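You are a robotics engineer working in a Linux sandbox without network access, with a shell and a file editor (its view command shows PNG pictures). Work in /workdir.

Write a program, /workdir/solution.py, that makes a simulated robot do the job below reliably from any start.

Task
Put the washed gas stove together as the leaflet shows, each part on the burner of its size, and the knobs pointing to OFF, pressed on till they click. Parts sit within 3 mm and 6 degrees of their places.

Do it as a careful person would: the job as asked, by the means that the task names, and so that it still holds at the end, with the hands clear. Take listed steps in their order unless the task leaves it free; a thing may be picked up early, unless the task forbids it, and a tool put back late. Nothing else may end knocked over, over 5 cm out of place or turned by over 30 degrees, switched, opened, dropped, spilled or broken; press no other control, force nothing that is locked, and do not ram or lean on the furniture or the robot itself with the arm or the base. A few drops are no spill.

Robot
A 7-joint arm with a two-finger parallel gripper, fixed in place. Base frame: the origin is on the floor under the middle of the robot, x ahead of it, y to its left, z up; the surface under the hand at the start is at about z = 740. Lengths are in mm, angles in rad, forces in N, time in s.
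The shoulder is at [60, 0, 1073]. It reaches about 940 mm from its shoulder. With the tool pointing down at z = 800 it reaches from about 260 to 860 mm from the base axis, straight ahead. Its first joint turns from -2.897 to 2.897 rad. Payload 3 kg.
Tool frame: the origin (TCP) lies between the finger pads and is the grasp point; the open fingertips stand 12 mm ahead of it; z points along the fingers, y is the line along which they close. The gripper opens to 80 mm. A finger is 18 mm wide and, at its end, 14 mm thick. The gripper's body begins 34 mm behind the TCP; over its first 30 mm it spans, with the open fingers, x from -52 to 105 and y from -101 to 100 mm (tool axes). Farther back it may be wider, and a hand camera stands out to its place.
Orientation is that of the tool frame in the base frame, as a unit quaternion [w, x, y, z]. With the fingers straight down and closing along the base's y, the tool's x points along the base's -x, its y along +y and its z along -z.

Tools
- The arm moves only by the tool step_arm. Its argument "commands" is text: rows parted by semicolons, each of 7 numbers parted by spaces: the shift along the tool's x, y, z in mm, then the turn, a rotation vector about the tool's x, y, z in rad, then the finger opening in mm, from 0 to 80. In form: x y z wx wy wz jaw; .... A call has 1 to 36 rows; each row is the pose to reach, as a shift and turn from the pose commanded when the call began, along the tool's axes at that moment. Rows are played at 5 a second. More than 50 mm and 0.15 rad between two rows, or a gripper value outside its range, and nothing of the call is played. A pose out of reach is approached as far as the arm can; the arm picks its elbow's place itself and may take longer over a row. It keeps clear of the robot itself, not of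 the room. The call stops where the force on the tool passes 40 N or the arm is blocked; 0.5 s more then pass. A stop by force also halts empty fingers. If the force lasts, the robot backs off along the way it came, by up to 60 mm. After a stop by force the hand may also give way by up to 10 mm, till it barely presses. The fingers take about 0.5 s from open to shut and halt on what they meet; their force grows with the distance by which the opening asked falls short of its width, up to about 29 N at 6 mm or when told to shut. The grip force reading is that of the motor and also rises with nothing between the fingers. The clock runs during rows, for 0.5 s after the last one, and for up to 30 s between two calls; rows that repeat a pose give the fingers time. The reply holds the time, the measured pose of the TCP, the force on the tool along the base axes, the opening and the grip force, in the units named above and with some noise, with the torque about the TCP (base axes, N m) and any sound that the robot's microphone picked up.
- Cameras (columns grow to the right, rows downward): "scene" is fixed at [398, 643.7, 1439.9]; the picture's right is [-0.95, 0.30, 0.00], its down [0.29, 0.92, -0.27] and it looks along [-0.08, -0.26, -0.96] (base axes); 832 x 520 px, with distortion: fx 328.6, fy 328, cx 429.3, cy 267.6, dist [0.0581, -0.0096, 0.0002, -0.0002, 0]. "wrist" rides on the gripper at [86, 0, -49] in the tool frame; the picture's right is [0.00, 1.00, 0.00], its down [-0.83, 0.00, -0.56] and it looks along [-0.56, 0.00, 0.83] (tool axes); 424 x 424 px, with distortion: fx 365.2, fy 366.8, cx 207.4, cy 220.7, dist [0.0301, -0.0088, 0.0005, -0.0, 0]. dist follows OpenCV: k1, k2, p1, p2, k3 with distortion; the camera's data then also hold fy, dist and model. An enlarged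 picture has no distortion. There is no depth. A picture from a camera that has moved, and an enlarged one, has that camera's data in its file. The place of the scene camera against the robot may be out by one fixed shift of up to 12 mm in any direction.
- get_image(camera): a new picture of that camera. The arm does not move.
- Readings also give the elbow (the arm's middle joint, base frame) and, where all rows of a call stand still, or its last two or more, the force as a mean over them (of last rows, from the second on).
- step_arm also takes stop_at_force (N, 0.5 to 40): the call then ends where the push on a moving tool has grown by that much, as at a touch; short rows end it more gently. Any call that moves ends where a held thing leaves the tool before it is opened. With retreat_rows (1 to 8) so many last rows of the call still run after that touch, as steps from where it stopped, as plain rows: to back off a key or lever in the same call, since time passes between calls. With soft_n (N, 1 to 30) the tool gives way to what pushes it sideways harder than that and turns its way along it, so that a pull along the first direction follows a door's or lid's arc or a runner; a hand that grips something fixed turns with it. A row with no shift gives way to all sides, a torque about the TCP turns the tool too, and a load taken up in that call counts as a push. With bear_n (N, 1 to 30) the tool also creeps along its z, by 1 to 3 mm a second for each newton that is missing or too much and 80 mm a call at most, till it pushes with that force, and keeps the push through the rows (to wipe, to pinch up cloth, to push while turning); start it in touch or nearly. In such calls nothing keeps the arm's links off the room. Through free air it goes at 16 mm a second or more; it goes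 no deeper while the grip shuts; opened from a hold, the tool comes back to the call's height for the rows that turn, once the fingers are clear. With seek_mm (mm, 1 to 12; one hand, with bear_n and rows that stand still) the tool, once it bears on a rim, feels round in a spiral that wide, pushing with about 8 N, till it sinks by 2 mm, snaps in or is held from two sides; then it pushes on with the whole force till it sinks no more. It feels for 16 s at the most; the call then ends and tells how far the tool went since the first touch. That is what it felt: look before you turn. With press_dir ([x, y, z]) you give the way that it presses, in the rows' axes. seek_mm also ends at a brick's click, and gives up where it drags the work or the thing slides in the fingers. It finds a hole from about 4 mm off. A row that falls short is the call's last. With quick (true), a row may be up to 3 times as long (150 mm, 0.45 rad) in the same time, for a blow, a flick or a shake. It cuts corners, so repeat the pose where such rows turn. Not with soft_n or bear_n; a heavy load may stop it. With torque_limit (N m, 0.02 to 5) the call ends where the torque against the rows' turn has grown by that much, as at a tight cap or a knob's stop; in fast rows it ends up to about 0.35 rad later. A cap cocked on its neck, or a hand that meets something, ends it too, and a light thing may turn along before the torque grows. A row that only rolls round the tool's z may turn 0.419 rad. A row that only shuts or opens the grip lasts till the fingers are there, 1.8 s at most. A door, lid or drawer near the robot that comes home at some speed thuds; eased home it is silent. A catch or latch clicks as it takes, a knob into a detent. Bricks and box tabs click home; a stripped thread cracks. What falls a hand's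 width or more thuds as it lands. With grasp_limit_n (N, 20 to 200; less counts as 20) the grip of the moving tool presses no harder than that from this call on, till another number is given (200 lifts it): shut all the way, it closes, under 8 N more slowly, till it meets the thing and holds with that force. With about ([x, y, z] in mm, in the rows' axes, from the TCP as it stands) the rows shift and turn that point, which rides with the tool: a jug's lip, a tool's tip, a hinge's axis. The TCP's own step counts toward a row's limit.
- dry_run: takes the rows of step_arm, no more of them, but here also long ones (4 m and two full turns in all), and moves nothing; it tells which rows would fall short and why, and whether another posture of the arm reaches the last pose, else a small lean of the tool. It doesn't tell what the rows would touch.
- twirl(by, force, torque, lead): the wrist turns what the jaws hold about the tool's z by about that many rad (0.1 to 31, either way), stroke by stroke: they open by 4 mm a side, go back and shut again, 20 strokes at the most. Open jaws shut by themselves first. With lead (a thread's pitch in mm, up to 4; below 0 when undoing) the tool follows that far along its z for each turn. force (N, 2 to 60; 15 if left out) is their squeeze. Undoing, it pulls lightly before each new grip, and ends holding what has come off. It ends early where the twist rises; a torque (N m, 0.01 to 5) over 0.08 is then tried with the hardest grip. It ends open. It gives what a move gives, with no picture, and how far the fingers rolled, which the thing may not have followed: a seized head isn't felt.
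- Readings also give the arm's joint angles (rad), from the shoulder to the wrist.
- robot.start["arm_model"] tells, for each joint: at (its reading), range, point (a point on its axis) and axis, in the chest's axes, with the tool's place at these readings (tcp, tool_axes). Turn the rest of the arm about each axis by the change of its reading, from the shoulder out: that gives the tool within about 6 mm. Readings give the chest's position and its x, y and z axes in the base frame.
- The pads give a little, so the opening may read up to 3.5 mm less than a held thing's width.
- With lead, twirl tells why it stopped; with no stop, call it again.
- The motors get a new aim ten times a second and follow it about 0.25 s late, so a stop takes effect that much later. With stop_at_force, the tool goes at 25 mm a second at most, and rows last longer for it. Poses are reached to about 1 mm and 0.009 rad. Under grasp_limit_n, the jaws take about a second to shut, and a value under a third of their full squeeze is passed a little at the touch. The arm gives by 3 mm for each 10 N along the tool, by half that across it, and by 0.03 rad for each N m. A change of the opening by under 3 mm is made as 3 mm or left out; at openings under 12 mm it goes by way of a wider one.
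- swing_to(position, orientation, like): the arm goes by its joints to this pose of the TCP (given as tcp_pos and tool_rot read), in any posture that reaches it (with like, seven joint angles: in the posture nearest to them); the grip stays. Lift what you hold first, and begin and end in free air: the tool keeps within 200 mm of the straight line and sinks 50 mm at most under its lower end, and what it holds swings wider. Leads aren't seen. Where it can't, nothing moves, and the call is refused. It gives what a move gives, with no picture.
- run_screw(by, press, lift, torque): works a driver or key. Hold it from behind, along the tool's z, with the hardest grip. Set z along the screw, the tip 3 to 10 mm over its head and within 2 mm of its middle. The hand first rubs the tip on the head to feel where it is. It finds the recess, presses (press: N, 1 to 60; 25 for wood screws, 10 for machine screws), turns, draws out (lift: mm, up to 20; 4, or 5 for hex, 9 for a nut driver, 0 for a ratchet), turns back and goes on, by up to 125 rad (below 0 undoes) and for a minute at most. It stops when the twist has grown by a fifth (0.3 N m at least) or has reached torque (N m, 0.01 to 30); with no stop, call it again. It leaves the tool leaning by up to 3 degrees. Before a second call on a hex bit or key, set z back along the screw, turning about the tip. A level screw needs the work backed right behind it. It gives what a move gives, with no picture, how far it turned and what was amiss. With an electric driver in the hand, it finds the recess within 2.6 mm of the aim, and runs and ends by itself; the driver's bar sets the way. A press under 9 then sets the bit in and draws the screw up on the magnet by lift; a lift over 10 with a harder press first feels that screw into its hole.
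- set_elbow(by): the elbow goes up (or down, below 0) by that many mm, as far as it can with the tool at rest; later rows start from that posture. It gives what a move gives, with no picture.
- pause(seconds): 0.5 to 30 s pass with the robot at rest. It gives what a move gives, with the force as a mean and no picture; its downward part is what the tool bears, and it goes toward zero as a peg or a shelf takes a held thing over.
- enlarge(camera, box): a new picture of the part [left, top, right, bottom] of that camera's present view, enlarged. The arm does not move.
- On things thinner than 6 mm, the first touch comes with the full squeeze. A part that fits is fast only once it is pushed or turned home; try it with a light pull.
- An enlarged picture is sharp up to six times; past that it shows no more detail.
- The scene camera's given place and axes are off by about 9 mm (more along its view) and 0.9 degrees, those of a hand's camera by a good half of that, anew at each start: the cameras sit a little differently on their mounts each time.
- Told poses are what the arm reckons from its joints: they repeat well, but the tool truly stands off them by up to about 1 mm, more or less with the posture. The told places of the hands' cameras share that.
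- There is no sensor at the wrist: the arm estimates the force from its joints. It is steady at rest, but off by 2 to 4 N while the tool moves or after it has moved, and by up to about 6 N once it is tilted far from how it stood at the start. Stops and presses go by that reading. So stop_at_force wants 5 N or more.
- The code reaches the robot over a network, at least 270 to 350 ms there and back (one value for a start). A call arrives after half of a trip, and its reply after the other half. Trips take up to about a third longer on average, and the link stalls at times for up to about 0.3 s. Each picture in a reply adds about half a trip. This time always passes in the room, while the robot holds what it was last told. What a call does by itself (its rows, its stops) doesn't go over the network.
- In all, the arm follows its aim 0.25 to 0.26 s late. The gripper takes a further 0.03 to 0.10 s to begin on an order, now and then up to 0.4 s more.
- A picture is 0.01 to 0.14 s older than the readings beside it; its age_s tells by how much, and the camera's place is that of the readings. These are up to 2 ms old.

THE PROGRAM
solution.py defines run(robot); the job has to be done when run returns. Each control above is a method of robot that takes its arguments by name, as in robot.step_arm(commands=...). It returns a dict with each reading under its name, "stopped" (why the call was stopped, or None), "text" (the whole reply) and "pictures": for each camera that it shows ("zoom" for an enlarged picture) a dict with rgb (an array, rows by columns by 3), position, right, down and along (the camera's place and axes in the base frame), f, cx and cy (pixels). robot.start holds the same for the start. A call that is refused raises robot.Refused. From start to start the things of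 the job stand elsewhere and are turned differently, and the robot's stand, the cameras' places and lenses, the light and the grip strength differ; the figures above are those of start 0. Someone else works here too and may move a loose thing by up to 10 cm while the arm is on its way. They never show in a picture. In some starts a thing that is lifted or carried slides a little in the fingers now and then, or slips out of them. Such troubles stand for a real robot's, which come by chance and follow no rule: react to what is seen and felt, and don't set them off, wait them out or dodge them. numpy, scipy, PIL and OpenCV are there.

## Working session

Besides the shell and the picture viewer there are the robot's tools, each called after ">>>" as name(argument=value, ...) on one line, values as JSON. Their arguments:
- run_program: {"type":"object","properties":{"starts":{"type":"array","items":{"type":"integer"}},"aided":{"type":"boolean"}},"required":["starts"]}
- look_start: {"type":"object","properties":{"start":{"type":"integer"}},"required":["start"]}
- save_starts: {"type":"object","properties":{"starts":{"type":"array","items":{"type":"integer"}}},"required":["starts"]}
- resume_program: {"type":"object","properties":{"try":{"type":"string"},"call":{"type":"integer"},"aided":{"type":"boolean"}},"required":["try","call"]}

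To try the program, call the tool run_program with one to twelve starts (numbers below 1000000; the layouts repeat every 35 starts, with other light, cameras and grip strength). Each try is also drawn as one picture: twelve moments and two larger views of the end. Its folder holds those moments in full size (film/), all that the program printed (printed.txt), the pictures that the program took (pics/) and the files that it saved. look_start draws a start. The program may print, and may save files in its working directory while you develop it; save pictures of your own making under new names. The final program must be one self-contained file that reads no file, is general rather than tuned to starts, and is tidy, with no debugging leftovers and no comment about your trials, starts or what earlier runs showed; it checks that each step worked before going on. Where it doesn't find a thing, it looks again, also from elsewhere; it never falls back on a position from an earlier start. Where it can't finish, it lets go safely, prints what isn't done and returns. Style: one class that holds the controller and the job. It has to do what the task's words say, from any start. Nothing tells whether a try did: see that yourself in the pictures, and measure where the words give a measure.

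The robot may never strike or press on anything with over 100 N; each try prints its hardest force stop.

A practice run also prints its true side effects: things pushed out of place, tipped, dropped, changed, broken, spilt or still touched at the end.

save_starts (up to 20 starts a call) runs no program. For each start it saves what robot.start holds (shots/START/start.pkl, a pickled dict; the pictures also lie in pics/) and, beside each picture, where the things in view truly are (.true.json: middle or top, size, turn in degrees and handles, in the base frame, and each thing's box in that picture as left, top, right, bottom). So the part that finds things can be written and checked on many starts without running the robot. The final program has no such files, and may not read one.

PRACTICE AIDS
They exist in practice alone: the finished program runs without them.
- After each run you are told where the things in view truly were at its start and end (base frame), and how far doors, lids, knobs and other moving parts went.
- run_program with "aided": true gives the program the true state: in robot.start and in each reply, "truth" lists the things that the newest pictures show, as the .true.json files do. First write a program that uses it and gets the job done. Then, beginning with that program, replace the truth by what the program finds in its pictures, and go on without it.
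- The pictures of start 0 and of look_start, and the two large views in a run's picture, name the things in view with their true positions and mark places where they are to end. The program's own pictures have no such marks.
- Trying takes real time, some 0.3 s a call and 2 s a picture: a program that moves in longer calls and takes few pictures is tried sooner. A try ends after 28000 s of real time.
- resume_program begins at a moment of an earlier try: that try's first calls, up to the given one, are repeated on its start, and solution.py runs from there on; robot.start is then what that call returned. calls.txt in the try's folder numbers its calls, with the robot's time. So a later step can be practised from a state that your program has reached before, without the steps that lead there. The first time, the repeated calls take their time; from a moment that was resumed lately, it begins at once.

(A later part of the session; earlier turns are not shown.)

>>> run_program(starts=[239,240,241,242,243,244,245,246,247,248,249,250])

```text
start 239: the program ran to its end; ended at 934 s after 349 calls; force stops 0; side effects: none; picture: runs/065_start239/film.png
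truly, at the start (base frame, mm): gas stove middle [470.0, 80.0, 782.0], turned -90.0 degrees; large drip dish middle [530.0, -457.0, 754.0], turned -90.0 degrees; large burner crown middle [595.0, 480.0, 758.0], turned -90.0 degrees; large burner cap middle [500.0, -335.0, 755.0], turned -90.0 degrees; pan support middle [380.0, 610.0, 775.0], turned -90.0 degrees; small drip dish middle [375.0, -457.0, 754.0], turned -90.0 degrees; small burner crown middle [335.0, 490.0, 758.0], turned -90.0 degrees; small burner cap middle [570.0, -250.0, 755.0], turned -90.0 degrees; pan support middle [465.0, 445.0, 775.0], turned -75.0 degrees; medium drip dish middle [339.0, -258.0, 754.0], turned 2.0 degrees; medium burner crown middle [337.0, 405.0, 758.0], turned -90.0 degrees; medium burner cap middle [490.0, -240.0, 755.0], turned -90.0 degrees; pan support middle [550.0, 610.0, 775.0], turned -60.0 degrees; stove knob middle [590.0, 395.0, 761.0], turned -90.0 degrees; stove knob middle [644.0, -274.0, 761.0], turned 44.0 degrees; stove knob middle [666.0, -422.0, 761.0], turned 163.0 degrees
truly, at the end (base frame, mm): gas stove middle [470.0, 80.0, 782.0], turned -90.0 degrees; large drip dish middle [497.0, 250.0, 812.0], turned -175.0 degrees; large burner crown middle [496.0, 249.0, 826.0], turned -76.0 degrees; large burner cap middle [496.0, 250.0, 837.0], turned 0.0 degrees; pan support middle [496.0, 80.0, 833.0], turned 0.0 degrees; small drip dish middle [497.0, 80.0, 812.0], turned -163.0 degrees; small burner crown middle [496.0, 80.0, 826.0], turned -165.0 degrees; small burner cap middle [496.0, 80.0, 837.0], turned -74.0 degrees; pan support middle [496.0, -91.0, 833.0], turned -90.0 degrees; medium drip dish middle [497.0, -90.0, 812.0], turned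 -6.0 degrees; medium burner crown middle [495.0, -90.0, 826.0], turned 180.0 degrees; medium burner cap middle [496.0, -90.0, 837.0], turned -90.0 degrees; pan support middle [496.0, 250.0, 833.0], turned 0.0 degrees; stove knob middle [366.0, 250.0, 823.0], turned -90.0 degrees; stove knob middle [366.0, 80.0, 823.0], turned -91.0 degrees; stove knob middle [366.0, -90.0, 823.0], turned -90.0 degrees
The stove is put together.

start 240: the program ran to its end; ended at 899 s after 339 calls; force stops 0; side effects: none; picture: runs/065_start240/film.png
truly, at the start (base frame, mm): gas stove middle [417.0, 389.0, 782.0], turned -45.0 degrees; large drip dish middle [839.0, 52.0, 754.0], turned -45.0 degrees; large burner crown middle [223.0, 760.0, 758.0], turned -45.0 degrees; large burner cap middle [732.0, 117.0, 755.0], turned -45.0 degrees; pan support middle [-21.0, 700.0, 775.0], turned -45.0 degrees; small drip dish middle [730.0, -58.0, 754.0], turned -45.0 degrees; small burner crown middle [32.0, 583.0, 758.0], turned -45.0 degrees; small burner cap middle [712.0, 221.0, 755.0], turned 35.0 degrees; pan support middle [156.0, 643.0, 775.0], turned -30.0 degrees; medium drip dish middle [593.0, 55.0, 754.0], turned 168.0 degrees; medium burner crown middle [93.0, 525.0, 758.0], turned -45.0 degrees; medium burner cap middle [658.0, 177.0, 755.0], turned -45.0 degrees; pan support middle [99.0, 820.0, 775.0], turned -15.0 degrees; stove knob middle [286.0, 721.0, 761.0], turned 13.0 degrees; stove knob middle [852.0, 254.0, 758.0], turned 104.0 degrees; stove knob middle [782.0, 290.0, 761.0], turned 103.0 degrees
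truly, at the end (base frame, mm): gas stove middle [417.0, 389.0, 782.0], turned -45.0 degrees; large drip dish middle [316.0, 527.0, 812.0], turned -160.0 degrees; large burner crown middle [316.0, 527.0, 826.0], turned -89.0 degrees; large burner cap middle [316.0, 527.0, 837.0], turned -90.0 degrees; pan support middle [316.0, 527.0, 833.0], turned -135.0 degrees; small drip dish middle [436.0, 407.0, 812.0], turned -90.0 degrees; small burner crown middle [436.0, 407.0, 826.0], turned 15.0 degrees; small burner cap middle [436.0, 408.0, 837.0], turned -10.0 degrees; pan support middle [556.0, 288.0, 833.0], turned -135.0 degrees; medium drip dish middle [557.0, 288.0, 812.0], turned 120.0 degrees; medium burner crown middle [556.0, 287.0, 826.0], turned -150.0 degrees; medium burner cap middle [555.0, 287.0, 837.0], turned -45.0 degrees; pan support middle [436.0, 406.0, 833.0], turned 46.0 degrees; stove knob middle [344.0, 315.0, 823.0], turned -45.0 degrees; stove knob middle [223.0, 436.0, 823.0], turned -45.0 degrees; stove knob middle [464.0, 195.0, 823.0], turned -45.0 degrees
The stove is put together.

start 241: the program ran to its end; ended at 857 s after 316 calls; force stops 0; side effects: none; picture: runs/065_start241/film.png
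truly, at the start (base frame, mm): gas stove middle [520.0, 30.0, 782.0], turned -90.0 degrees; large drip dish middle [580.0, -507.0, 754.0], turned -90.0 degrees; large burner crown middle [645.0, 430.0, 758.0], turned -90.0 degrees; large burner cap middle [550.0, -385.0, 755.0], turned -90.0 degrees; pan support middle [430.0, 560.0, 775.0], turned -90.0 degrees; small drip dish middle [404.0, -509.0, 754.0], turned 0.0 degrees; small burner crown middle [376.0, 420.0, 758.0], turned -97.0 degrees; small burner cap middle [620.0, -300.0, 755.0], turned -90.0 degrees; pan support middle [515.0, 395.0, 775.0], turned -75.0 degrees; medium drip dish middle [420.0, -345.0, 754.0], turned -90.0 degrees; medium burner crown middle [387.0, 355.0, 758.0], turned -90.0 degrees; medium burner cap middle [540.0, -290.0, 755.0], turned -90.0 degrees; pan support middle [600.0, 560.0, 775.0], turned -60.0 degrees; stove knob middle [640.0, 345.0, 761.0], turned -90.0 degrees; stove knob middle [692.0, -413.0, 761.0], turned -177.0 degrees; stove knob middle [702.0, -478.0, 761.0], turned -138.0 degrees
truly, at the end (base frame, mm): gas stove middle [520.0, 30.0, 782.0], turned -90.0 degrees; large drip dish middle [547.0, 200.0, 812.0], turned -6.0 degrees; large burner crown middle [546.0, 200.0, 826.0], turned -91.0 degrees; large burner cap middle [546.0, 200.0, 837.0], turned -75.0 degrees; pan support middle [546.0, 199.0, 833.0], turned 180.0 degrees; small drip dish middle [547.0, 30.0, 812.0], turned -93.0 degrees; small burner crown middle [546.0, 30.0, 826.0], turned 173.0 degrees; small burner cap middle [547.0, 30.0, 837.0], turned -72.0 degrees; pan support middle [546.0, -140.0, 833.0], turned -90.0 degrees; medium drip dish middle [547.0, -140.0, 812.0], turned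 -108.0 degrees; medium burner crown middle [546.0, -141.0, 826.0], turned 180.0 degrees; medium burner cap middle [546.0, -140.0, 837.0], turned -75.0 degrees; pan support middle [547.0, 30.0, 833.0], turned 0.0 degrees; stove knob middle [416.0, 200.0, 823.0], turned -89.0 degrees; stove knob middle [416.0, 30.0, 823.0], turned -90.0 degrees; stove knob middle [416.0, -140.0, 823.0], turned -90.0 degrees
The stove is put together.

start 242: the program ran to its end; ended at 914 s after 332 calls; force stops 0; side effects: none; picture: runs/065_start242/film.png
truly, at the start (base frame, mm): gas stove middle [417.0, 389.0, 782.0], turned -45.0 degrees; large drip dish middle [839.0, 52.0, 754.0], turned -45.0 degrees; large burner crown middle [223.0, 760.0, 758.0], turned -45.0 degrees; large burner cap middle [732.0, 117.0, 755.0], turned -45.0 degrees; pan support middle [-21.0, 700.0, 775.0], turned -45.0 degrees; small drip dish middle [730.0, -58.0, 754.0], turned -45.0 degrees; small burner crown middle [32.0, 583.0, 758.0], turned -45.0 degrees; small burner cap middle [733.0, 217.0, 755.0], turned -138.0 degrees; pan support middle [155.0, 643.0, 775.0], turned -30.0 degrees; medium drip dish middle [595.0, 60.0, 754.0], turned -60.0 degrees; medium burner crown middle [82.0, 505.0, 758.0], turned -122.0 degrees; medium burner cap middle [658.0, 177.0, 755.0], turned -45.0 degrees; pan support middle [99.0, 820.0, 775.0], turned -15.0 degrees; stove knob middle [279.0, 697.0, 761.0], turned -45.0 degrees; stove knob middle [901.0, 170.0, 761.0], turned 59.0 degrees; stove knob middle [802.0, 253.0, 761.0], turned -112.0 degrees
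truly, at the end (base frame, mm): gas stove middle [417.0, 389.0, 782.0], turned -45.0 degrees; large drip dish middle [314.0, 528.0, 812.0], turned 54.0 degrees; large burner crown middle [315.0, 528.0, 826.0], turned -105.0 degrees; large burner cap middle [315.0, 528.0, 837.0], turned -45.0 degrees; pan support middle [436.0, 407.0, 833.0], turned -135.0 degrees; small drip dish middle [435.0, 407.0, 812.0], turned -135.0 degrees; small burner crown middle [435.0, 407.0, 826.0], turned 15.0 degrees; small burner cap middle [435.0, 406.0, 837.0], turned 177.0 degrees; pan support middle [556.0, 287.0, 833.0], turned -135.0 degrees; medium drip dish middle [555.0, 287.0, 812.0], turned -96.0 degrees; medium burner crown middle [556.0, 287.0, 826.0], turned -137.0 degrees; medium burner cap middle [556.0, 287.0, 837.0], turned -45.0 degrees; pan support middle [315.0, 528.0, 833.0], turned 46.0 degrees; stove knob middle [464.0, 195.0, 823.0], turned -45.0 degrees; stove knob middle [223.0, 436.0, 823.0], turned -45.0 degrees; stove knob middle [344.0, 315.0, 823.0], turned -45.0 degrees
The stove is put together.

start 243: the program ran to its end; ended at 973 s after 357 calls; force stops 0; side effects: none; picture: runs/065_start243/film.png
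truly, at the start (base frame, mm): gas stove middle [488.0, 247.0, 782.0], turned -45.0 degrees; large drip dish middle [910.0, -90.0, 754.0], turned -45.0 degrees; large burner crown middle [293.0, 619.0, 758.0], turned -45.0 degrees; large burner cap middle [803.0, -25.0, 755.0], turned -45.0 degrees; pan support middle [49.0, 559.0, 775.0], turned -45.0 degrees; small drip dish middle [790.0, -199.0, 754.0], turned -46.0 degrees; small burner crown middle [123.0, 423.0, 758.0], turned -58.0 degrees; small burner cap middle [792.0, 85.0, 755.0], turned -45.0 degrees; pan support middle [226.0, 502.0, 775.0], turned -30.0 degrees; medium drip dish middle [682.0, -88.0, 754.0], turned -45.0 degrees; medium burner crown middle [161.0, 358.0, 758.0], turned 33.0 degrees; medium burner cap middle [726.0, 49.0, 755.0], turned -56.0 degrees; pan support middle [170.0, 679.0, 775.0], turned -15.0 degrees; stove knob middle [357.0, 571.0, 761.0], turned 175.0 degrees; stove knob middle [818.0, 188.0, 759.0], turned -57.0 degrees; stove knob middle [901.0, 130.0, 759.0], turned -117.0 degrees
truly, at the end (base frame, mm): gas stove middle [488.0, 247.0, 782.0], turned -45.0 degrees; large drip dish middle [386.0, 386.0, 812.0], turned -144.0 degrees; large burner crown middle [386.0, 386.0, 826.0], turned -90.0 degrees; large burner cap middle [386.0, 386.0, 837.0], turned 15.0 degrees; pan support middle [506.0, 266.0, 833.0], turned -135.0 degrees; small drip dish middle [506.0, 266.0, 812.0], turned -141.0 degrees; small burner crown middle [507.0, 265.0, 826.0], turned -163.0 degrees; small burner cap middle [506.0, 266.0, 837.0], turned -90.0 degrees; pan support middle [627.0, 146.0, 833.0], turned -135.0 degrees; medium drip dish middle [627.0, 147.0, 812.0], turned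 -21.0 degrees; medium burner crown middle [626.0, 146.0, 826.0], turned -102.0 degrees; medium burner cap middle [626.0, 146.0, 837.0], turned -100.0 degrees; pan support middle [386.0, 385.0, 833.0], turned 46.0 degrees; stove knob middle [414.0, 174.0, 823.0], turned -45.0 degrees; stove knob middle [294.0, 294.0, 823.0], turned -45.0 degrees; stove knob middle [535.0, 54.0, 823.0], turned -45.0 degrees
The stove is put together.

start 244: the program ran to its end; ended at 896 s after 331 calls; force stops 0; side effects: none; picture: runs/065_start244/film.png
truly, at the start (base frame, mm): gas stove middle [427.0, 392.0, 782.0], turned -45.0 degrees; large drip dish middle [839.0, 52.0, 754.0], turned -45.0 degrees; large burner crown middle [223.0, 760.0, 758.0], turned -45.0 degrees; large burner cap middle [732.0, 117.0, 755.0], turned -45.0 degrees; pan support middle [-21.0, 700.0, 775.0], turned -45.0 degrees; small drip dish middle [730.0, -58.0, 754.0], turned -45.0 degrees; small burner crown middle [32.0, 583.0, 758.0], turned -45.0 degrees; small burner cap middle [703.0, 229.0, 755.0], turned 125.0 degrees; pan support middle [155.0, 643.0, 775.0], turned -30.0 degrees; medium drip dish middle [597.0, 71.0, 754.0], turned -140.0 degrees; medium burner crown middle [76.0, 504.0, 758.0], turned -113.0 degrees; medium burner cap middle [658.0, 177.0, 755.0], turned -45.0 degrees; pan support middle [99.0, 820.0, 775.0], turned -15.0 degrees; stove knob middle [279.0, 697.0, 761.0], turned -45.0 degrees; stove knob middle [793.0, 262.0, 761.0], turned 105.0 degrees; stove knob middle [833.0, 215.0, 761.0], turned -39.0 degrees
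truly, at the end (base frame, mm): gas stove middle [427.0, 392.0, 782.0], turned -45.0 degrees; large drip dish middle [327.0, 532.0, 812.0], turned 81.0 degrees; large burner crown middle [327.0, 532.0, 826.0], turned -105.0 degrees; large burner cap middle [326.0, 532.0, 837.0], turned -76.0 degrees; pan support middle [446.0, 411.0, 833.0], turned -136.0 degrees; small drip dish middle [446.0, 411.0, 812.0], turned -135.0 degrees; small burner crown middle [446.0, 410.0, 826.0], turned 29.0 degrees; small burner cap middle [446.0, 410.0, 837.0], turned 80.0 degrees; pan support middle [565.0, 289.0, 833.0], turned -135.0 degrees; medium drip dish middle [565.0, 290.0, 812.0], turned -162.0 degrees; medium burner crown middle [565.0, 289.0, 826.0], turned -158.0 degrees; medium burner cap middle [566.0, 289.0, 837.0], turned -75.0 degrees; pan support middle [326.0, 532.0, 833.0], turned 45.0 degrees; stove knob middle [353.0, 319.0, 823.0], turned -46.0 degrees; stove knob middle [472.0, 198.0, 823.0], turned -46.0 degrees; stove knob middle [234.0, 440.0, 823.0], turned -46.0 degrees
The stove is put together.

start 245: the program ran to its end; ended at 934 s after 339 calls; force stops 0; side effects: none; picture: runs/065_start245/film.png
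truly, at the start (base frame, mm): gas stove middle [417.0, 389.0, 782.0], turned -45.0 degrees; large drip dish middle [833.0, 43.0, 754.0], turned -46.0 degrees; large burner crown middle [223.0, 760.0, 758.0], turned -45.0 degrees; large burner cap middle [727.0, 110.0, 755.0], turned -46.0 degrees; pan support middle [-21.0, 700.0, 775.0], turned -45.0 degrees; small drip dish middle [722.0, -65.0, 754.0], turned -46.0 degrees; small burner crown middle [32.0, 583.0, 758.0], turned -45.0 degrees; small burner cap middle [718.0, 219.0, 755.0], turned -46.0 degrees; pan support middle [155.0, 643.0, 775.0], turned -30.0 degrees; medium drip dish middle [579.0, 63.0, 754.0], turned -50.0 degrees; medium burner crown middle [93.0, 525.0, 758.0], turned -45.0 degrees; medium burner cap middle [643.0, 163.0, 755.0], turned 121.0 degrees; pan support middle [99.0, 820.0, 775.0], turned -15.0 degrees; stove knob middle [279.0, 697.0, 761.0], turned -45.0 degrees; stove knob middle [763.0, 277.0, 761.0], turned -127.0 degrees; stove knob middle [791.0, 194.0, 761.0], turned -26.0 degrees
truly, at the end (base frame, mm): gas stove middle [417.0, 389.0, 782.0], turned -45.0 degrees; large drip dish middle [316.0, 528.0, 812.0], turned -144.0 degrees; large burner crown middle [315.0, 528.0, 826.0], turned -75.0 degrees; large burner cap middle [315.0, 528.0, 837.0], turned -77.0 degrees; pan support middle [315.0, 528.0, 833.0], turned -136.0 degrees; small drip dish middle [436.0, 408.0, 812.0], turned -135.0 degrees; small burner crown middle [436.0, 408.0, 826.0], turned 30.0 degrees; small burner cap middle [436.0, 408.0, 837.0], turned -77.0 degrees; pan support middle [556.0, 288.0, 833.0], turned -135.0 degrees; medium drip dish middle [557.0, 288.0, 812.0], turned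 -59.0 degrees; pan support middle [436.0, 408.0, 833.0], turned 45.0 degrees; stove knob middle [344.0, 315.0, 823.0], turned -45.0 degrees; stove knob middle [223.0, 436.0, 823.0], turned -45.0 degrees; stove leaflet middle [622.0, 603.0, 873.0], turned -37.0 degrees
The stove is put together.

start 246: the program ran to its end; ended at 1016 s after 380 calls; force stops 0; side effects: none; picture: runs/065_start246/film.png
truly, at the start (base frame, mm): gas stove middle [434.0, 400.0, 782.0], turned -44.0 degrees; large drip dish middle [839.0, 52.0, 754.0], turned -45.0 degrees; large burner crown middle [223.0, 760.0, 758.0], turned -45.0 degrees; large burner cap middle [732.0, 117.0, 755.0], turned -45.0 degrees; pan support middle [-21.0, 700.0, 775.0], turned -45.0 degrees; small drip dish middle [722.0, -78.0, 754.0], turned -111.0 degrees; small burner crown middle [11.0, 572.0, 758.0], turned 58.0 degrees; small burner cap middle [721.0, 226.0, 755.0], turned -45.0 degrees; pan support middle [156.0, 643.0, 775.0], turned -30.0 degrees; medium drip dish middle [612.0, 53.0, 754.0], turned -45.0 degrees; medium burner crown middle [93.0, 525.0, 758.0], turned -45.0 degrees; medium burner cap middle [658.0, 177.0, 755.0], turned -45.0 degrees; pan support middle [99.0, 820.0, 775.0], turned -15.0 degrees; stove knob middle [279.0, 697.0, 761.0], turned -45.0 degrees; stove knob middle [776.0, 299.0, 761.0], turned 45.0 degrees; stove knob middle [862.0, 210.0, 761.0], turned 117.0 degrees
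truly, at the end (base frame, mm): gas stove middle [434.0, 400.0, 782.0], turned -44.0 degrees; large drip dish middle [330.0, 537.0, 812.0], turned 136.0 degrees; large burner crown middle [330.0, 537.0, 826.0], turned -104.0 degrees; large burner cap middle [330.0, 537.0, 837.0], turned -89.0 degrees; pan support middle [330.0, 538.0, 833.0], turned -134.0 degrees; small drip dish middle [452.0, 419.0, 812.0], turned 150.0 degrees; small burner crown middle [452.0, 418.0, 826.0], turned 13.0 degrees; small burner cap middle [452.0, 418.0, 837.0], turned 16.0 degrees; pan support middle [574.0, 299.0, 833.0], turned -134.0 degrees; medium drip dish middle [574.0, 300.0, 812.0], turned -89.0 degrees; medium burner crown middle [573.0, 299.0, 826.0], turned -150.0 degrees; medium burner cap middle [574.0, 300.0, 837.0], turned -89.0 degrees; pan support middle [452.0, 418.0, 833.0], turned 46.0 degrees; stove knob middle [482.0, 206.0, 823.0], turned -44.0 degrees; stove knob middle [361.0, 325.0, 823.0], turned -44.0 degrees; stove knob middle [239.0, 444.0, 823.0], turned -44.0 degrees
The stove is put together.

start 247: the program ran to its end; ended at 922 s after 336 calls; force stops 0; side effects: none; picture: runs/065_start247/film.png
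truly, at the start (base frame, mm): gas stove middle [417.0, 318.0, 782.0], turned -45.0 degrees; large drip dish middle [839.0, -19.0, 754.0], turned -45.0 degrees; large burner crown middle [223.0, 689.0, 758.0], turned -45.0 degrees; large burner cap middle [732.0, 46.0, 755.0], turned -45.0 degrees; pan support middle [-21.0, 629.0, 775.0], turned -45.0 degrees; small drip dish middle [730.0, -129.0, 754.0], turned -45.0 degrees; small burner crown middle [32.0, 485.0, 758.0], turned -126.0 degrees; small burner cap middle [721.0, 156.0, 755.0], turned -45.0 degrees; pan support middle [155.0, 573.0, 775.0], turned -30.0 degrees; medium drip dish middle [612.0, -18.0, 754.0], turned -45.0 degrees; medium burner crown middle [93.0, 454.0, 758.0], turned -45.0 degrees; medium burner cap middle [658.0, 106.0, 755.0], turned -45.0 degrees; pan support middle [99.0, 750.0, 775.0], turned -15.0 degrees; stove knob middle [279.0, 626.0, 761.0], turned -45.0 degrees; stove knob middle [797.0, 94.0, 761.0], turned -68.0 degrees; stove knob middle [843.0, 185.0, 760.0], turned -104.0 degrees
truly, at the end (base frame, mm): gas stove middle [417.0, 318.0, 782.0], turned -45.0 degrees; large drip dish middle [315.0, 457.0, 812.0], turned 54.0 degrees; large burner crown middle [315.0, 457.0, 826.0], turned -75.0 degrees; large burner cap middle [315.0, 457.0, 837.0], turned -75.0 degrees; pan support middle [315.0, 457.0, 833.0], turned -135.0 degrees; small drip dish middle [436.0, 338.0, 812.0], turned -126.0 degrees; small burner crown middle [436.0, 337.0, 826.0], turned 84.0 degrees; small burner cap middle [436.0, 337.0, 837.0], turned -90.0 degrees; pan support middle [556.0, 216.0, 833.0], turned -135.0 degrees; medium drip dish middle [556.0, 217.0, 812.0], turned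 -57.0 degrees; medium burner crown middle [556.0, 217.0, 826.0], turned -120.0 degrees; medium burner cap middle [556.0, 217.0, 837.0], turned -90.0 degrees; pan support middle [436.0, 337.0, 833.0], turned 45.0 degrees; stove knob middle [223.0, 365.0, 823.0], turned -45.0 degrees; stove knob middle [344.0, 245.0, 823.0], turned -45.0 degrees; stove knob middle [464.0, 125.0, 823.0], turned -45.0 degrees
The stove is put together.

start 248: the program ran to its end; ended at 922 s after 340 calls; force stops 0; side effects: none; picture: runs/065_start248/film.png
truly, at the start (base frame, mm): gas stove middle [413.0, 308.0, 782.0], turned -44.0 degrees; large drip dish middle [839.0, -19.0, 754.0], turned -45.0 degrees; large burner crown middle [225.0, 690.0, 758.0], turned -45.0 degrees; large burner cap middle [732.0, 46.0, 755.0], turned -45.0 degrees; pan support middle [-19.0, 629.0, 775.0], turned -45.0 degrees; small drip dish middle [728.0, -144.0, 754.0], turned -62.0 degrees; small burner crown middle [5.0, 479.0, 754.0], turned -8.0 degrees; small burner cap middle [721.0, 156.0, 755.0], turned -45.0 degrees; pan support middle [158.0, 573.0, 775.0], turned -30.0 degrees; medium drip dish middle [612.0, -18.0, 754.0], turned -45.0 degrees; medium burner crown middle [97.0, 454.0, 758.0], turned -45.0 degrees; medium burner cap middle [658.0, 106.0, 755.0], turned -45.0 degrees; pan support middle [101.0, 750.0, 775.0], turned -15.0 degrees; stove knob middle [282.0, 627.0, 761.0], turned -45.0 degrees; stove knob middle [863.0, 144.0, 761.0], turned -7.0 degrees; stove knob middle [788.0, 192.0, 761.0], turned -125.0 degrees
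truly, at the end (base frame, mm): gas stove middle [413.0, 308.0, 782.0], turned -44.0 degrees; large drip dish middle [311.0, 445.0, 812.0], turned -83.0 degrees; large burner crown middle [309.0, 445.0, 826.0], turned -89.0 degrees; large burner cap middle [310.0, 445.0, 837.0], turned 16.0 degrees; pan support middle [431.0, 326.0, 833.0], turned -135.0 degrees; small drip dish middle [432.0, 328.0, 812.0], turned -155.0 degrees; small burner crown middle [431.0, 327.0, 826.0], turned -50.0 degrees; small burner cap middle [431.0, 327.0, 837.0], turned -89.0 degrees; pan support middle [553.0, 207.0, 833.0], turned -134.0 degrees; medium drip dish middle [553.0, 208.0, 812.0], turned -99.0 degrees; medium burner crown middle [552.0, 208.0, 826.0], turned -164.0 degrees; medium burner cap middle [553.0, 207.0, 837.0], turned -89.0 degrees; pan support middle [310.0, 445.0, 833.0], turned 46.0 degrees; stove knob middle [219.0, 353.0, 823.0], turned -45.0 degrees; stove knob middle [340.0, 234.0, 823.0], turned -44.0 degrees; stove knob middle [462.0, 115.0, 823.0], turned -45.0 degrees
The stove is put together.

start 249: the program ran to its end; ended at 1000 s after 378 calls; force stops 0; side effects: none; picture: runs/065_start249/film.png
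truly, at the start (base frame, mm): gas stove middle [417.0, 318.0, 782.0], turned -45.0 degrees; large drip dish middle [839.0, -19.0, 754.0], turned -45.0 degrees; large burner crown middle [220.0, 682.0, 758.0], turned -46.0 degrees; large burner cap middle [732.0, 46.0, 755.0], turned -45.0 degrees; pan support middle [-25.0, 626.0, 775.0], turned -46.0 degrees; small drip dish middle [730.0, -129.0, 754.0], turned -45.0 degrees; small burner crown middle [26.0, 508.0, 758.0], turned -46.0 degrees; small burner cap middle [721.0, 156.0, 755.0], turned -45.0 degrees; pan support middle [151.0, 566.0, 775.0], turned -31.0 degrees; medium drip dish middle [612.0, -18.0, 754.0], turned -45.0 degrees; medium burner crown middle [86.0, 449.0, 758.0], turned -46.0 degrees; medium burner cap middle [647.0, 118.0, 755.0], turned 53.0 degrees; pan support middle [97.0, 744.0, 775.0], turned -16.0 degrees; stove knob middle [275.0, 617.0, 761.0], turned -46.0 degrees; stove knob middle [777.0, 252.0, 759.0], turned -73.0 degrees; stove knob middle [916.0, 100.0, 761.0], turned -104.0 degrees
truly, at the end (base frame, mm): gas stove middle [417.0, 318.0, 782.0], turned -45.0 degrees; large drip dish middle [317.0, 457.0, 812.0], turned -72.0 degrees; large burner crown middle [316.0, 457.0, 826.0], turned -70.0 degrees; large burner cap middle [316.0, 457.0, 837.0], turned -75.0 degrees; pan support middle [556.0, 216.0, 833.0], turned -135.0 degrees; small drip dish middle [436.0, 337.0, 812.0], turned -126.0 degrees; small burner crown middle [436.0, 337.0, 826.0], turned -151.0 degrees; small burner cap middle [436.0, 337.0, 837.0], turned -75.0 degrees; pan support middle [436.0, 336.0, 833.0], turned -45.0 degrees; medium drip dish middle [557.0, 217.0, 812.0], turned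 -27.0 degrees; medium burner crown middle [556.0, 217.0, 826.0], turned -125.0 degrees; medium burner cap middle [557.0, 217.0, 837.0], turned 23.0 degrees; pan support middle [316.0, 457.0, 833.0], turned 46.0 degrees; stove knob middle [344.0, 245.0, 823.0], turned -45.0 degrees; stove knob middle [464.0, 124.0, 823.0], turned -45.0 degrees; stove knob middle [223.0, 365.0, 823.0], turned -45.0 degrees
The stove is put together.

start 250: the program ran to its end; ended at 1004 s after 372 calls; force stops 0; side effects: none; picture: runs/065_start250/film.png
truly, at the start (base frame, mm): gas stove middle [417.0, 318.0, 782.0], turned -45.0 degrees; large drip dish middle [832.0, -32.0, 754.0], turned 43.0 degrees; large burner crown middle [230.0, 696.0, 758.0], turned -47.0 degrees; large burner cap middle [732.0, 46.0, 755.0], turned -45.0 degrees; pan support middle [-16.0, 642.0, 775.0], turned -47.0 degrees; small drip dish middle [730.0, -129.0, 754.0], turned -45.0 degrees; small burner crown middle [34.0, 524.0, 758.0], turned -47.0 degrees; small burner cap middle [721.0, 156.0, 755.0], turned -45.0 degrees; pan support middle [160.0, 581.0, 775.0], turned -32.0 degrees; medium drip dish middle [612.0, -18.0, 754.0], turned -45.0 degrees; medium burner crown middle [54.0, 441.0, 755.0], turned -68.0 degrees; medium burner cap middle [658.0, 106.0, 755.0], turned -45.0 degrees; pan support middle [191.0, 829.0, 775.0], turned -134.0 degrees; stove knob middle [276.0, 647.0, 761.0], turned -153.0 degrees; stove knob middle [853.0, 139.0, 761.0], turned -5.0 degrees; stove knob middle [759.0, 197.0, 761.0], turned 45.0 degrees
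truly, at the end (base frame, mm): gas stove middle [417.0, 319.0, 782.0], turned -45.0 degrees; large drip dish middle [316.0, 457.0, 812.0], turned -36.0 degrees; large burner crown middle [315.0, 457.0, 826.0], turned -9.0 degrees; large burner cap middle [315.0, 457.0, 837.0], turned 13.0 degrees; pan support middle [435.0, 337.0, 833.0], turned 45.0 degrees; small drip dish middle [437.0, 337.0, 812.0], turned -125.0 degrees; small burner crown middle [436.0, 337.0, 826.0], turned 43.0 degrees; small burner cap middle [436.0, 337.0, 837.0], turned -90.0 degrees; pan support middle [556.0, 217.0, 833.0], turned -135.0 degrees; medium drip dish middle [556.0, 217.0, 812.0], turned -57.0 degrees; medium burner crown middle [556.0, 216.0, 826.0], turned -116.0 degrees; medium burner cap middle [556.0, 216.0, 837.0], turned -90.0 degrees; pan support middle [315.0, 458.0, 833.0], turned -45.0 degrees; stove knob middle [464.0, 125.0, 823.0], turned -44.0 degrees; stove knob middle [223.0, 365.0, 823.0], turned -45.0 degrees; stove knob middle [343.0, 245.0, 823.0], turned -45.0 degrees
The stove is put together.
```

```bash
cd /workdir && md5sum solution.py tmp/final_v6.py && cat tmp/chk41.py | tail -25; cat tmp/mc.py tmp/sheet.py; tail -12 runs/065_start245/calls.txt; ls runs/065_start245 runs/065_start245/pics | tail -12
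```

```text
10255a83835e860fd423c2cb5d3d751d  solution.py
10255a83835e860fd423c2cb5d3d751d  tmp/final_v6.py
167:((488,318,-45),[(387,456),(386,456),(385,456),(506,337),(507,336),(506,336),(627,217),(626,216),(626,216)],[(506,336,-136),(626,216,-135),(387,457,-45)],[(414,245,-45),(535,124,-45),(294,365,-45)]),
173:((488,248,-45),[(386,387),(386,386),(386,387),(506,267),(506,266),(507,266),(626,146),(627,145),(627,145)],[(626,147,-135),(507,267,-46),(386,386,45)],[(414,174,-45),(294,294,-45),(535,54,-45)]),
145:((417,318,-45),[(316,457),(315,457),(315,456),(436,337),(436,337),(436,338),(557,217),(556,217),(557,216)],[(435,336,45),(556,217,-135),(316,457,-46)],[(223,365,-45),(344,245,-45),(464,124,-45)]),
146:((453,283,-45),[(352,422),(350,421),(350,421),(472,302),(471,301),(472,301),(592,181),(591,181),(591,181)],[(471,301,-135),(592,181,-134),(350,422,45)],[(379,209,-45),(259,330,-45),(499,89,-45)]),
147:((470,-70,-90),[(496,100),(496,100),(496,100),(496,-70),(496,-70),(496,-71),(496,-240),(496,-240),(496,-240)],[(495,-70,-180),(496,-241,-90),(495,99,0)],[(366,-70,-90),(366,-240,-90),(366,100,-90)]),
148:((411,305,-45),[(309,444),(309,443),(309,443),(429,325),(430,324),(429,324),(551,205),(551,204),(551,204)],[(429,324,-134),(551,204,-134),(308,443,46)],[(338,231,-45),(459,112,-45),(217,350,-45)]),
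149:((488,78,-90),[(515,249),(515,248),(515,248),(515,78),(515,78),(515,78),(514,-92),(513,-92),(514,-93)],[(514,-92,0),(515,77,-90),(516,248,0)],[(385,249,-90),(383,-91,-90),(384,79,-90)]),
150:((401,370,-45),[(301,509),(300,510),(300,510),(419,389),(420,389),(420,389),(539,268),(539,268),(539,268)],[(420,389,44),(540,268,-135),(300,509,45)],[(327,297,-45),(446,176,-45),(208,419,-45)]),
151:((417,318,-45),[(316,457),(315,457),(315,457),(435,336),(435,336),(436,336),(557,217),(556,216),(556,215)],[(315,457,-135),(435,336,-45),(556,217,-45)],[(344,245,-45),(223,365,-45),(464,124,-45)]),
152:((417,389,-45),[(315,529),(315,528),(314,528),(436,408),(436,407),(436,407),(557,287),(556,287),(557,287)],[(436,408,-135),(556,287,-135),(315,528,45)],[(223,436,-45),(344,315,-45),(464,195,-45)]),
153:((470,-170,-90),[(496,1),(496,0),(496,0),(496,-170),(496,-170),(495,-170),(496,-340),(496,-341),(496,-340)],[(496,-1,-180),(496,-340,180),(496,-171,-90)],[(366,-170,-90),(366,-340,-90),(366,0,-90)]),
154:((470,80,-90),[(497,251),(496,250),(496,250),(497,80),(497,80),(497,79),(496,-90),(496,-91),(496,-90)],[(496,251,0),(496,80,-90),(496,-90,0)],[(366,250,-90),(366,80,-90),(366,-90,-90)]),
}
for s,((x,y,yaw),sized,sup,kn) in D.items():
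    k=np.array(kn)[:,:2].astype(float)
    a=np.radians(yaw); r=np.array([np.cos(a),np.sin(a)])
    k=k[np.argsort(k@r)]; r=(k[2]-k[0])/np.linalg.norm(k[2]-k[0])   # the stems give the yaw more finely than the rounded figure
    b=np.array([-r[1],r[0]]); o=np.array([x,y])+26*b
    B=[o-170*r,o,o+170*r]
    e=[np.linalg.norm(np.array(p)-B[i//3]) for i,p in enumerate(sized)]
    si=[int(np.argmin([np.linalg.norm(np.array(p[:2])-c) for c in B])) for p in sup]
    es=[np.linalg.norm(np.array(p[:2])-B[i]) for p,i in zip(sup,si)]
    ek=[np.linalg.norm(p-(c-130*b)) for p,c in zip(k,B)]
    t=[abs((p[2]-yaw+45)%90-45) for p in sup]+[abs(p[2]-yaw) for p in kn]
    print(s,'worst mm: sized %.1f supports %.1f knobs %.1f; worst turn %d deg; supports on'%(max(e),max(es),max(ek),max(t)),sorted(si))
import sys,cv2,glob,numpy as np
run=sys.argv[1]; want=[int(a) for a in sys.argv[3:]]
calls=[int(l.split()[0]) for l in open(f'runs/{run}/calls.txt') if 'get_image' in l]
fs=sorted(glob.glob(f'runs/{run}/pics/*_wrist.png'))[1:]
assert len(fs)==len(calls)
ims=[]
for c,f in zip(calls,fs):
    if c in want:
        im=cv2.imread(f); cv2.putText(im,f'call {c}',(5,20),0,0.7,(0,255,255),2); ims.append(im)
while len(ims)%4: ims.append(np.zeros_like(ims[0]))
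cv2.imwrite(sys.argv[2],np.vstack([np.hstack(ims[k:k+4]) for k in range(0,len(ims),4)]))
import sys,cv2,glob,numpy as np
run=sys.argv[1]; first=int(sys.argv[3]); S=int(sys.argv[4]) if len(sys.argv)>4 else 128; N=1560//S
calls=[int(l.split()[0]) for l in open(f'runs/{run}/calls.txt') if 'get_image' in l]
fs=sorted(glob.glob(f'runs/{run}/pics/*_wrist.png'))[1:]
ims=[]
for c,f in zip(calls,fs):
    if c>=first:
        im=cv2.resize(cv2.imread(f),(S,S),interpolation=cv2.INTER_AREA); cv2.putText(im,f'{c}',(2,12),0,0.45,(0,255,255),1); ims.append(im)
while len(ims)%N: ims.append(np.zeros_like(ims[0]))
cv2.imwrite(sys.argv[2],np.vstack([np.hstack(ims[k:k+N]) for k in range(0,len(ims),N)]))
328 910.8 s step_arm
329 914.2 s step_arm
330 914.6 s get_image
331 918.3 s step_arm
332 918.8 s get_image
333 922.4 s step_arm
334 922.7 s get_image
335 925.5 s step_arm
336 925.9 s get_image
337 930.7 s step_arm
338 931.1 s get_image
339 933.6 s step_arm
364_wrist.json
364_wrist.png
377_wrist.json
377_wrist.png
379_wrist.json
379_wrist.png
381_wrist.json
381_wrist.png
383_wrist.json
383_wrist.png
385_wrist.json
385_wrist.png
```

View /workdir/runs/065_start245/film.png

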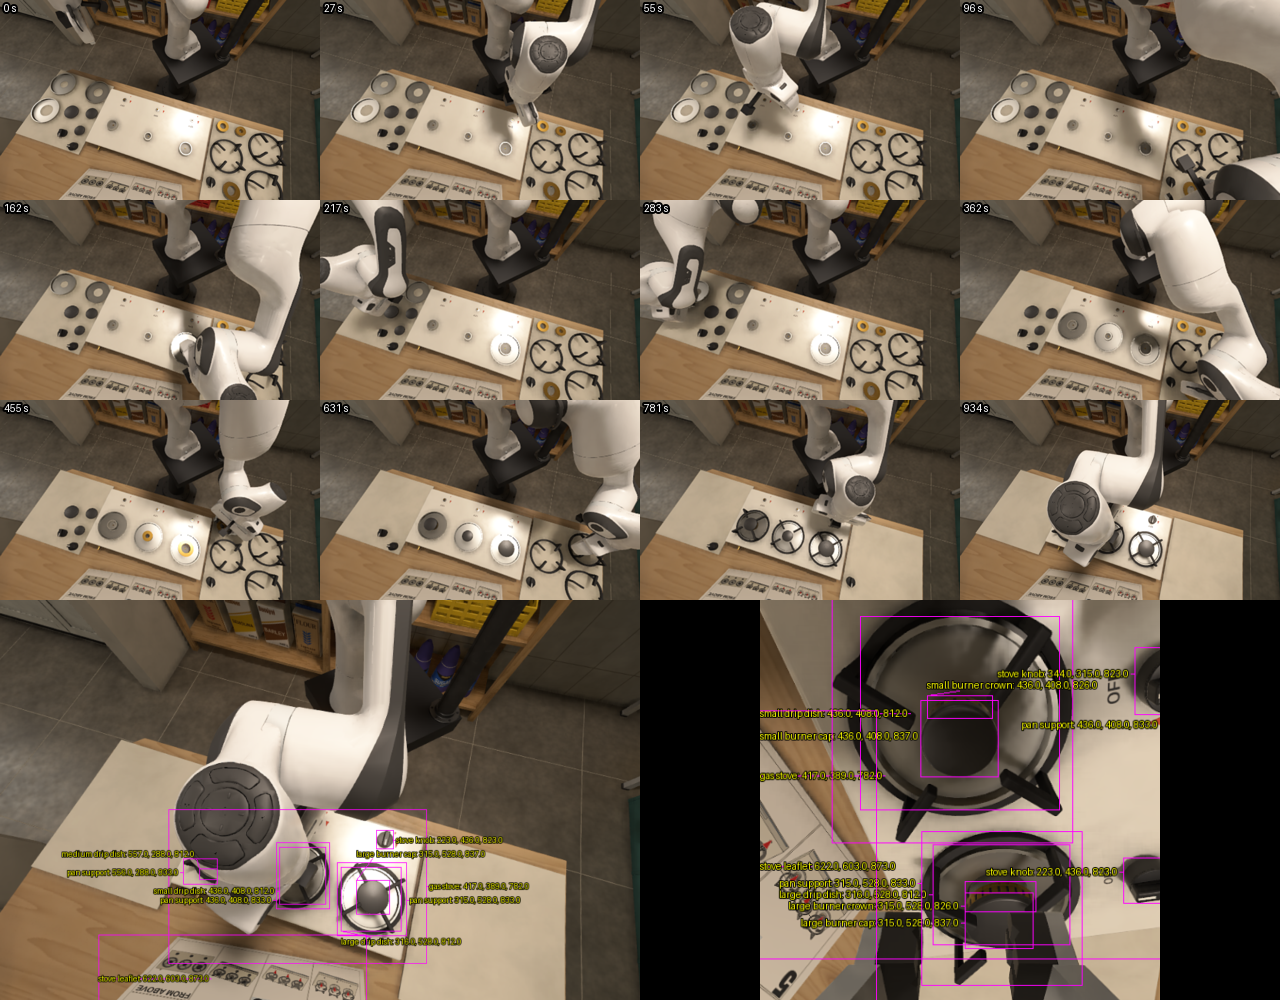

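```bash
cd /workdir && export OMP_NUM_THREADS=1 && python3 tmp/mc.py 065_start245 tmp/e245.png 332 334 336 338 && python3 tmp/sheet.py 065_start246 tmp/s246.png 40 118 && python3 tmp/sheet.py 065_start249 tmp/s249.png 40 118 && python3 tmp/sheet.py 065_start250 tmp/s250.png 40 118 && cat > tmp/chk65.py <<'E'
src=open('tmp/chk41.py').read()
import numpy as np
D={
239:((470,80,-90),[(497,250),(496,249),(496,250),(497,80),(496,80),(496,80),(497,-90),(495,-90),(496,-90)],[(496,80,0),(496,-91,-90),(496,250,0)],[(366,250,-90),(366,80,-91),(366,-90,-90)]),
240:((417,389,-45),[(316,527),(316,527),(316,527),(436,407),(436,407),(436,408),(557,288),(556,287),(555,287)],[(316,527,-135),(556,288,-135),(436,406,46)],[(344,315,-45),(223,436,-45),(464,195,-45)]),
241:((520,30,-90),[(547,200),(546,200),(546,200),(547,30),(546,30),(547,30),(547,-140),(546,-141),(546,-140)],[(546,199,180),(546,-140,-90),(547,30,0)],[(416,200,-89),(416,30,-90),(416,-140,-90)]),
242:((417,389,-45),[(314,528),(315,528),(315,528),(435,407),(435,407),(435,406),(555,287),(556,287),(556,287)],[(436,407,-135),(556,287,-135),(315,528,46)],[(464,195,-45),(223,436,-45),(344,315,-45)]),
243:((488,247,-45),[(386,386),(386,386),(386,386),(506,266),(507,265),(506,266),(627,147),(626,146),(626,146)],[(506,266,-135),(627,146,-135),(386,385,46)],[(414,174,-45),(294,294,-45),(535,54,-45)]),
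244:((427,392,-45),[(327,532),(327,532),(326,532),(446,411),(446,410),(446,410),(565,290),(565,289),(566,289)],[(446,411,-136),(565,289,-135),(326,532,45)],[(353,319,-46),(472,198,-46),(234,440,-46)]),
246:((434,400,-44),[(330,537),(330,537),(330,537),(452,419),(452,418),(452,418),(574,300),(573,299),(574,300)],[(330,538,-134),(574,299,-134),(452,418,46)],[(482,206,-44),(361,325,-44),(239,444,-44)]),
247:((417,318,-45),[(315,457),(315,457),(315,457),(436,338),(436,337),(436,337),(556,217),(556,217),(556,217)],[(315,457,-135),(556,216,-135),(436,337,45)],[(223,365,-45),(344,245,-45),(464,125,-45)]),
248:((413,308,-44),[(311,445),(309,445),(310,445),(432,328),(431,327),(431,327),(553,208),(552,208),(553,207)],[(431,326,-135),(553,207,-134),(310,445,46)],[(219,353,-45),(340,234,-44),(462,115,-45)]),
249:((417,318,-45),[(317,457),(316,457),(316,457),(436,337),(436,337),(436,337),(557,217),(556,217),(557,217)],[(556,216,-135),(436,336,-45),(316,457,46)],[(344,245,-45),(464,124,-45),(223,365,-45)]),
250:((417,319,-45),[(316,457),(315,457),(315,457),(437,337),(436,337),(436,337),(556,217),(556,216),(556,216)],[(435,337,45),(556,217,-135),(315,458,-45)],[(464,125,-44),(223,365,-45),(343,245,-45)]),
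}
exec(src[src.index('for s,((x'):].replace('k[2]','k[-1]'))
E
python3 tmp/chk65.py
```

```text
239 worst mm: sized 1.0 supports 1.0 knobs 0.0; worst turn 1 deg; supports on [0, 1, 2]
240 worst mm: sized 1.6 supports 1.5 knobs 0.7; worst turn 1 deg; supports on [0, 1, 2]
241 worst mm: sized 1.0 supports 1.0 knobs 0.0; worst turn 1 deg; supports on [0, 1, 2]
242 worst mm: sized 1.4 supports 0.7 knobs 0.7; worst turn 1 deg; supports on [0, 1, 2]
243 worst mm: sized 1.5 supports 0.7 knobs 0.9; worst turn 1 deg; supports on [0, 1, 2]
244 worst mm: sized 1.3 supports 0.9 knobs 0.5; worst turn 1 deg; supports on [0, 1, 2]
246 worst mm: sized 0.9 supports 0.9 knobs 1.0; worst turn 0 deg; supports on [0, 1, 2]
247 worst mm: sized 1.7 supports 0.9 knobs 0.8; worst turn 0 deg; supports on [0, 1, 2]
248 worst mm: sized 1.6 supports 0.7 knobs 0.4; worst turn 1 deg; supports on [0, 1, 2]
249 worst mm: sized 1.9 supports 0.9 knobs 0.8; worst turn 1 deg; supports on [0, 1, 2]
250 worst mm: sized 1.7 supports 0.6 knobs 0.7; worst turn 1 deg; supports on [0, 1, 2]
```

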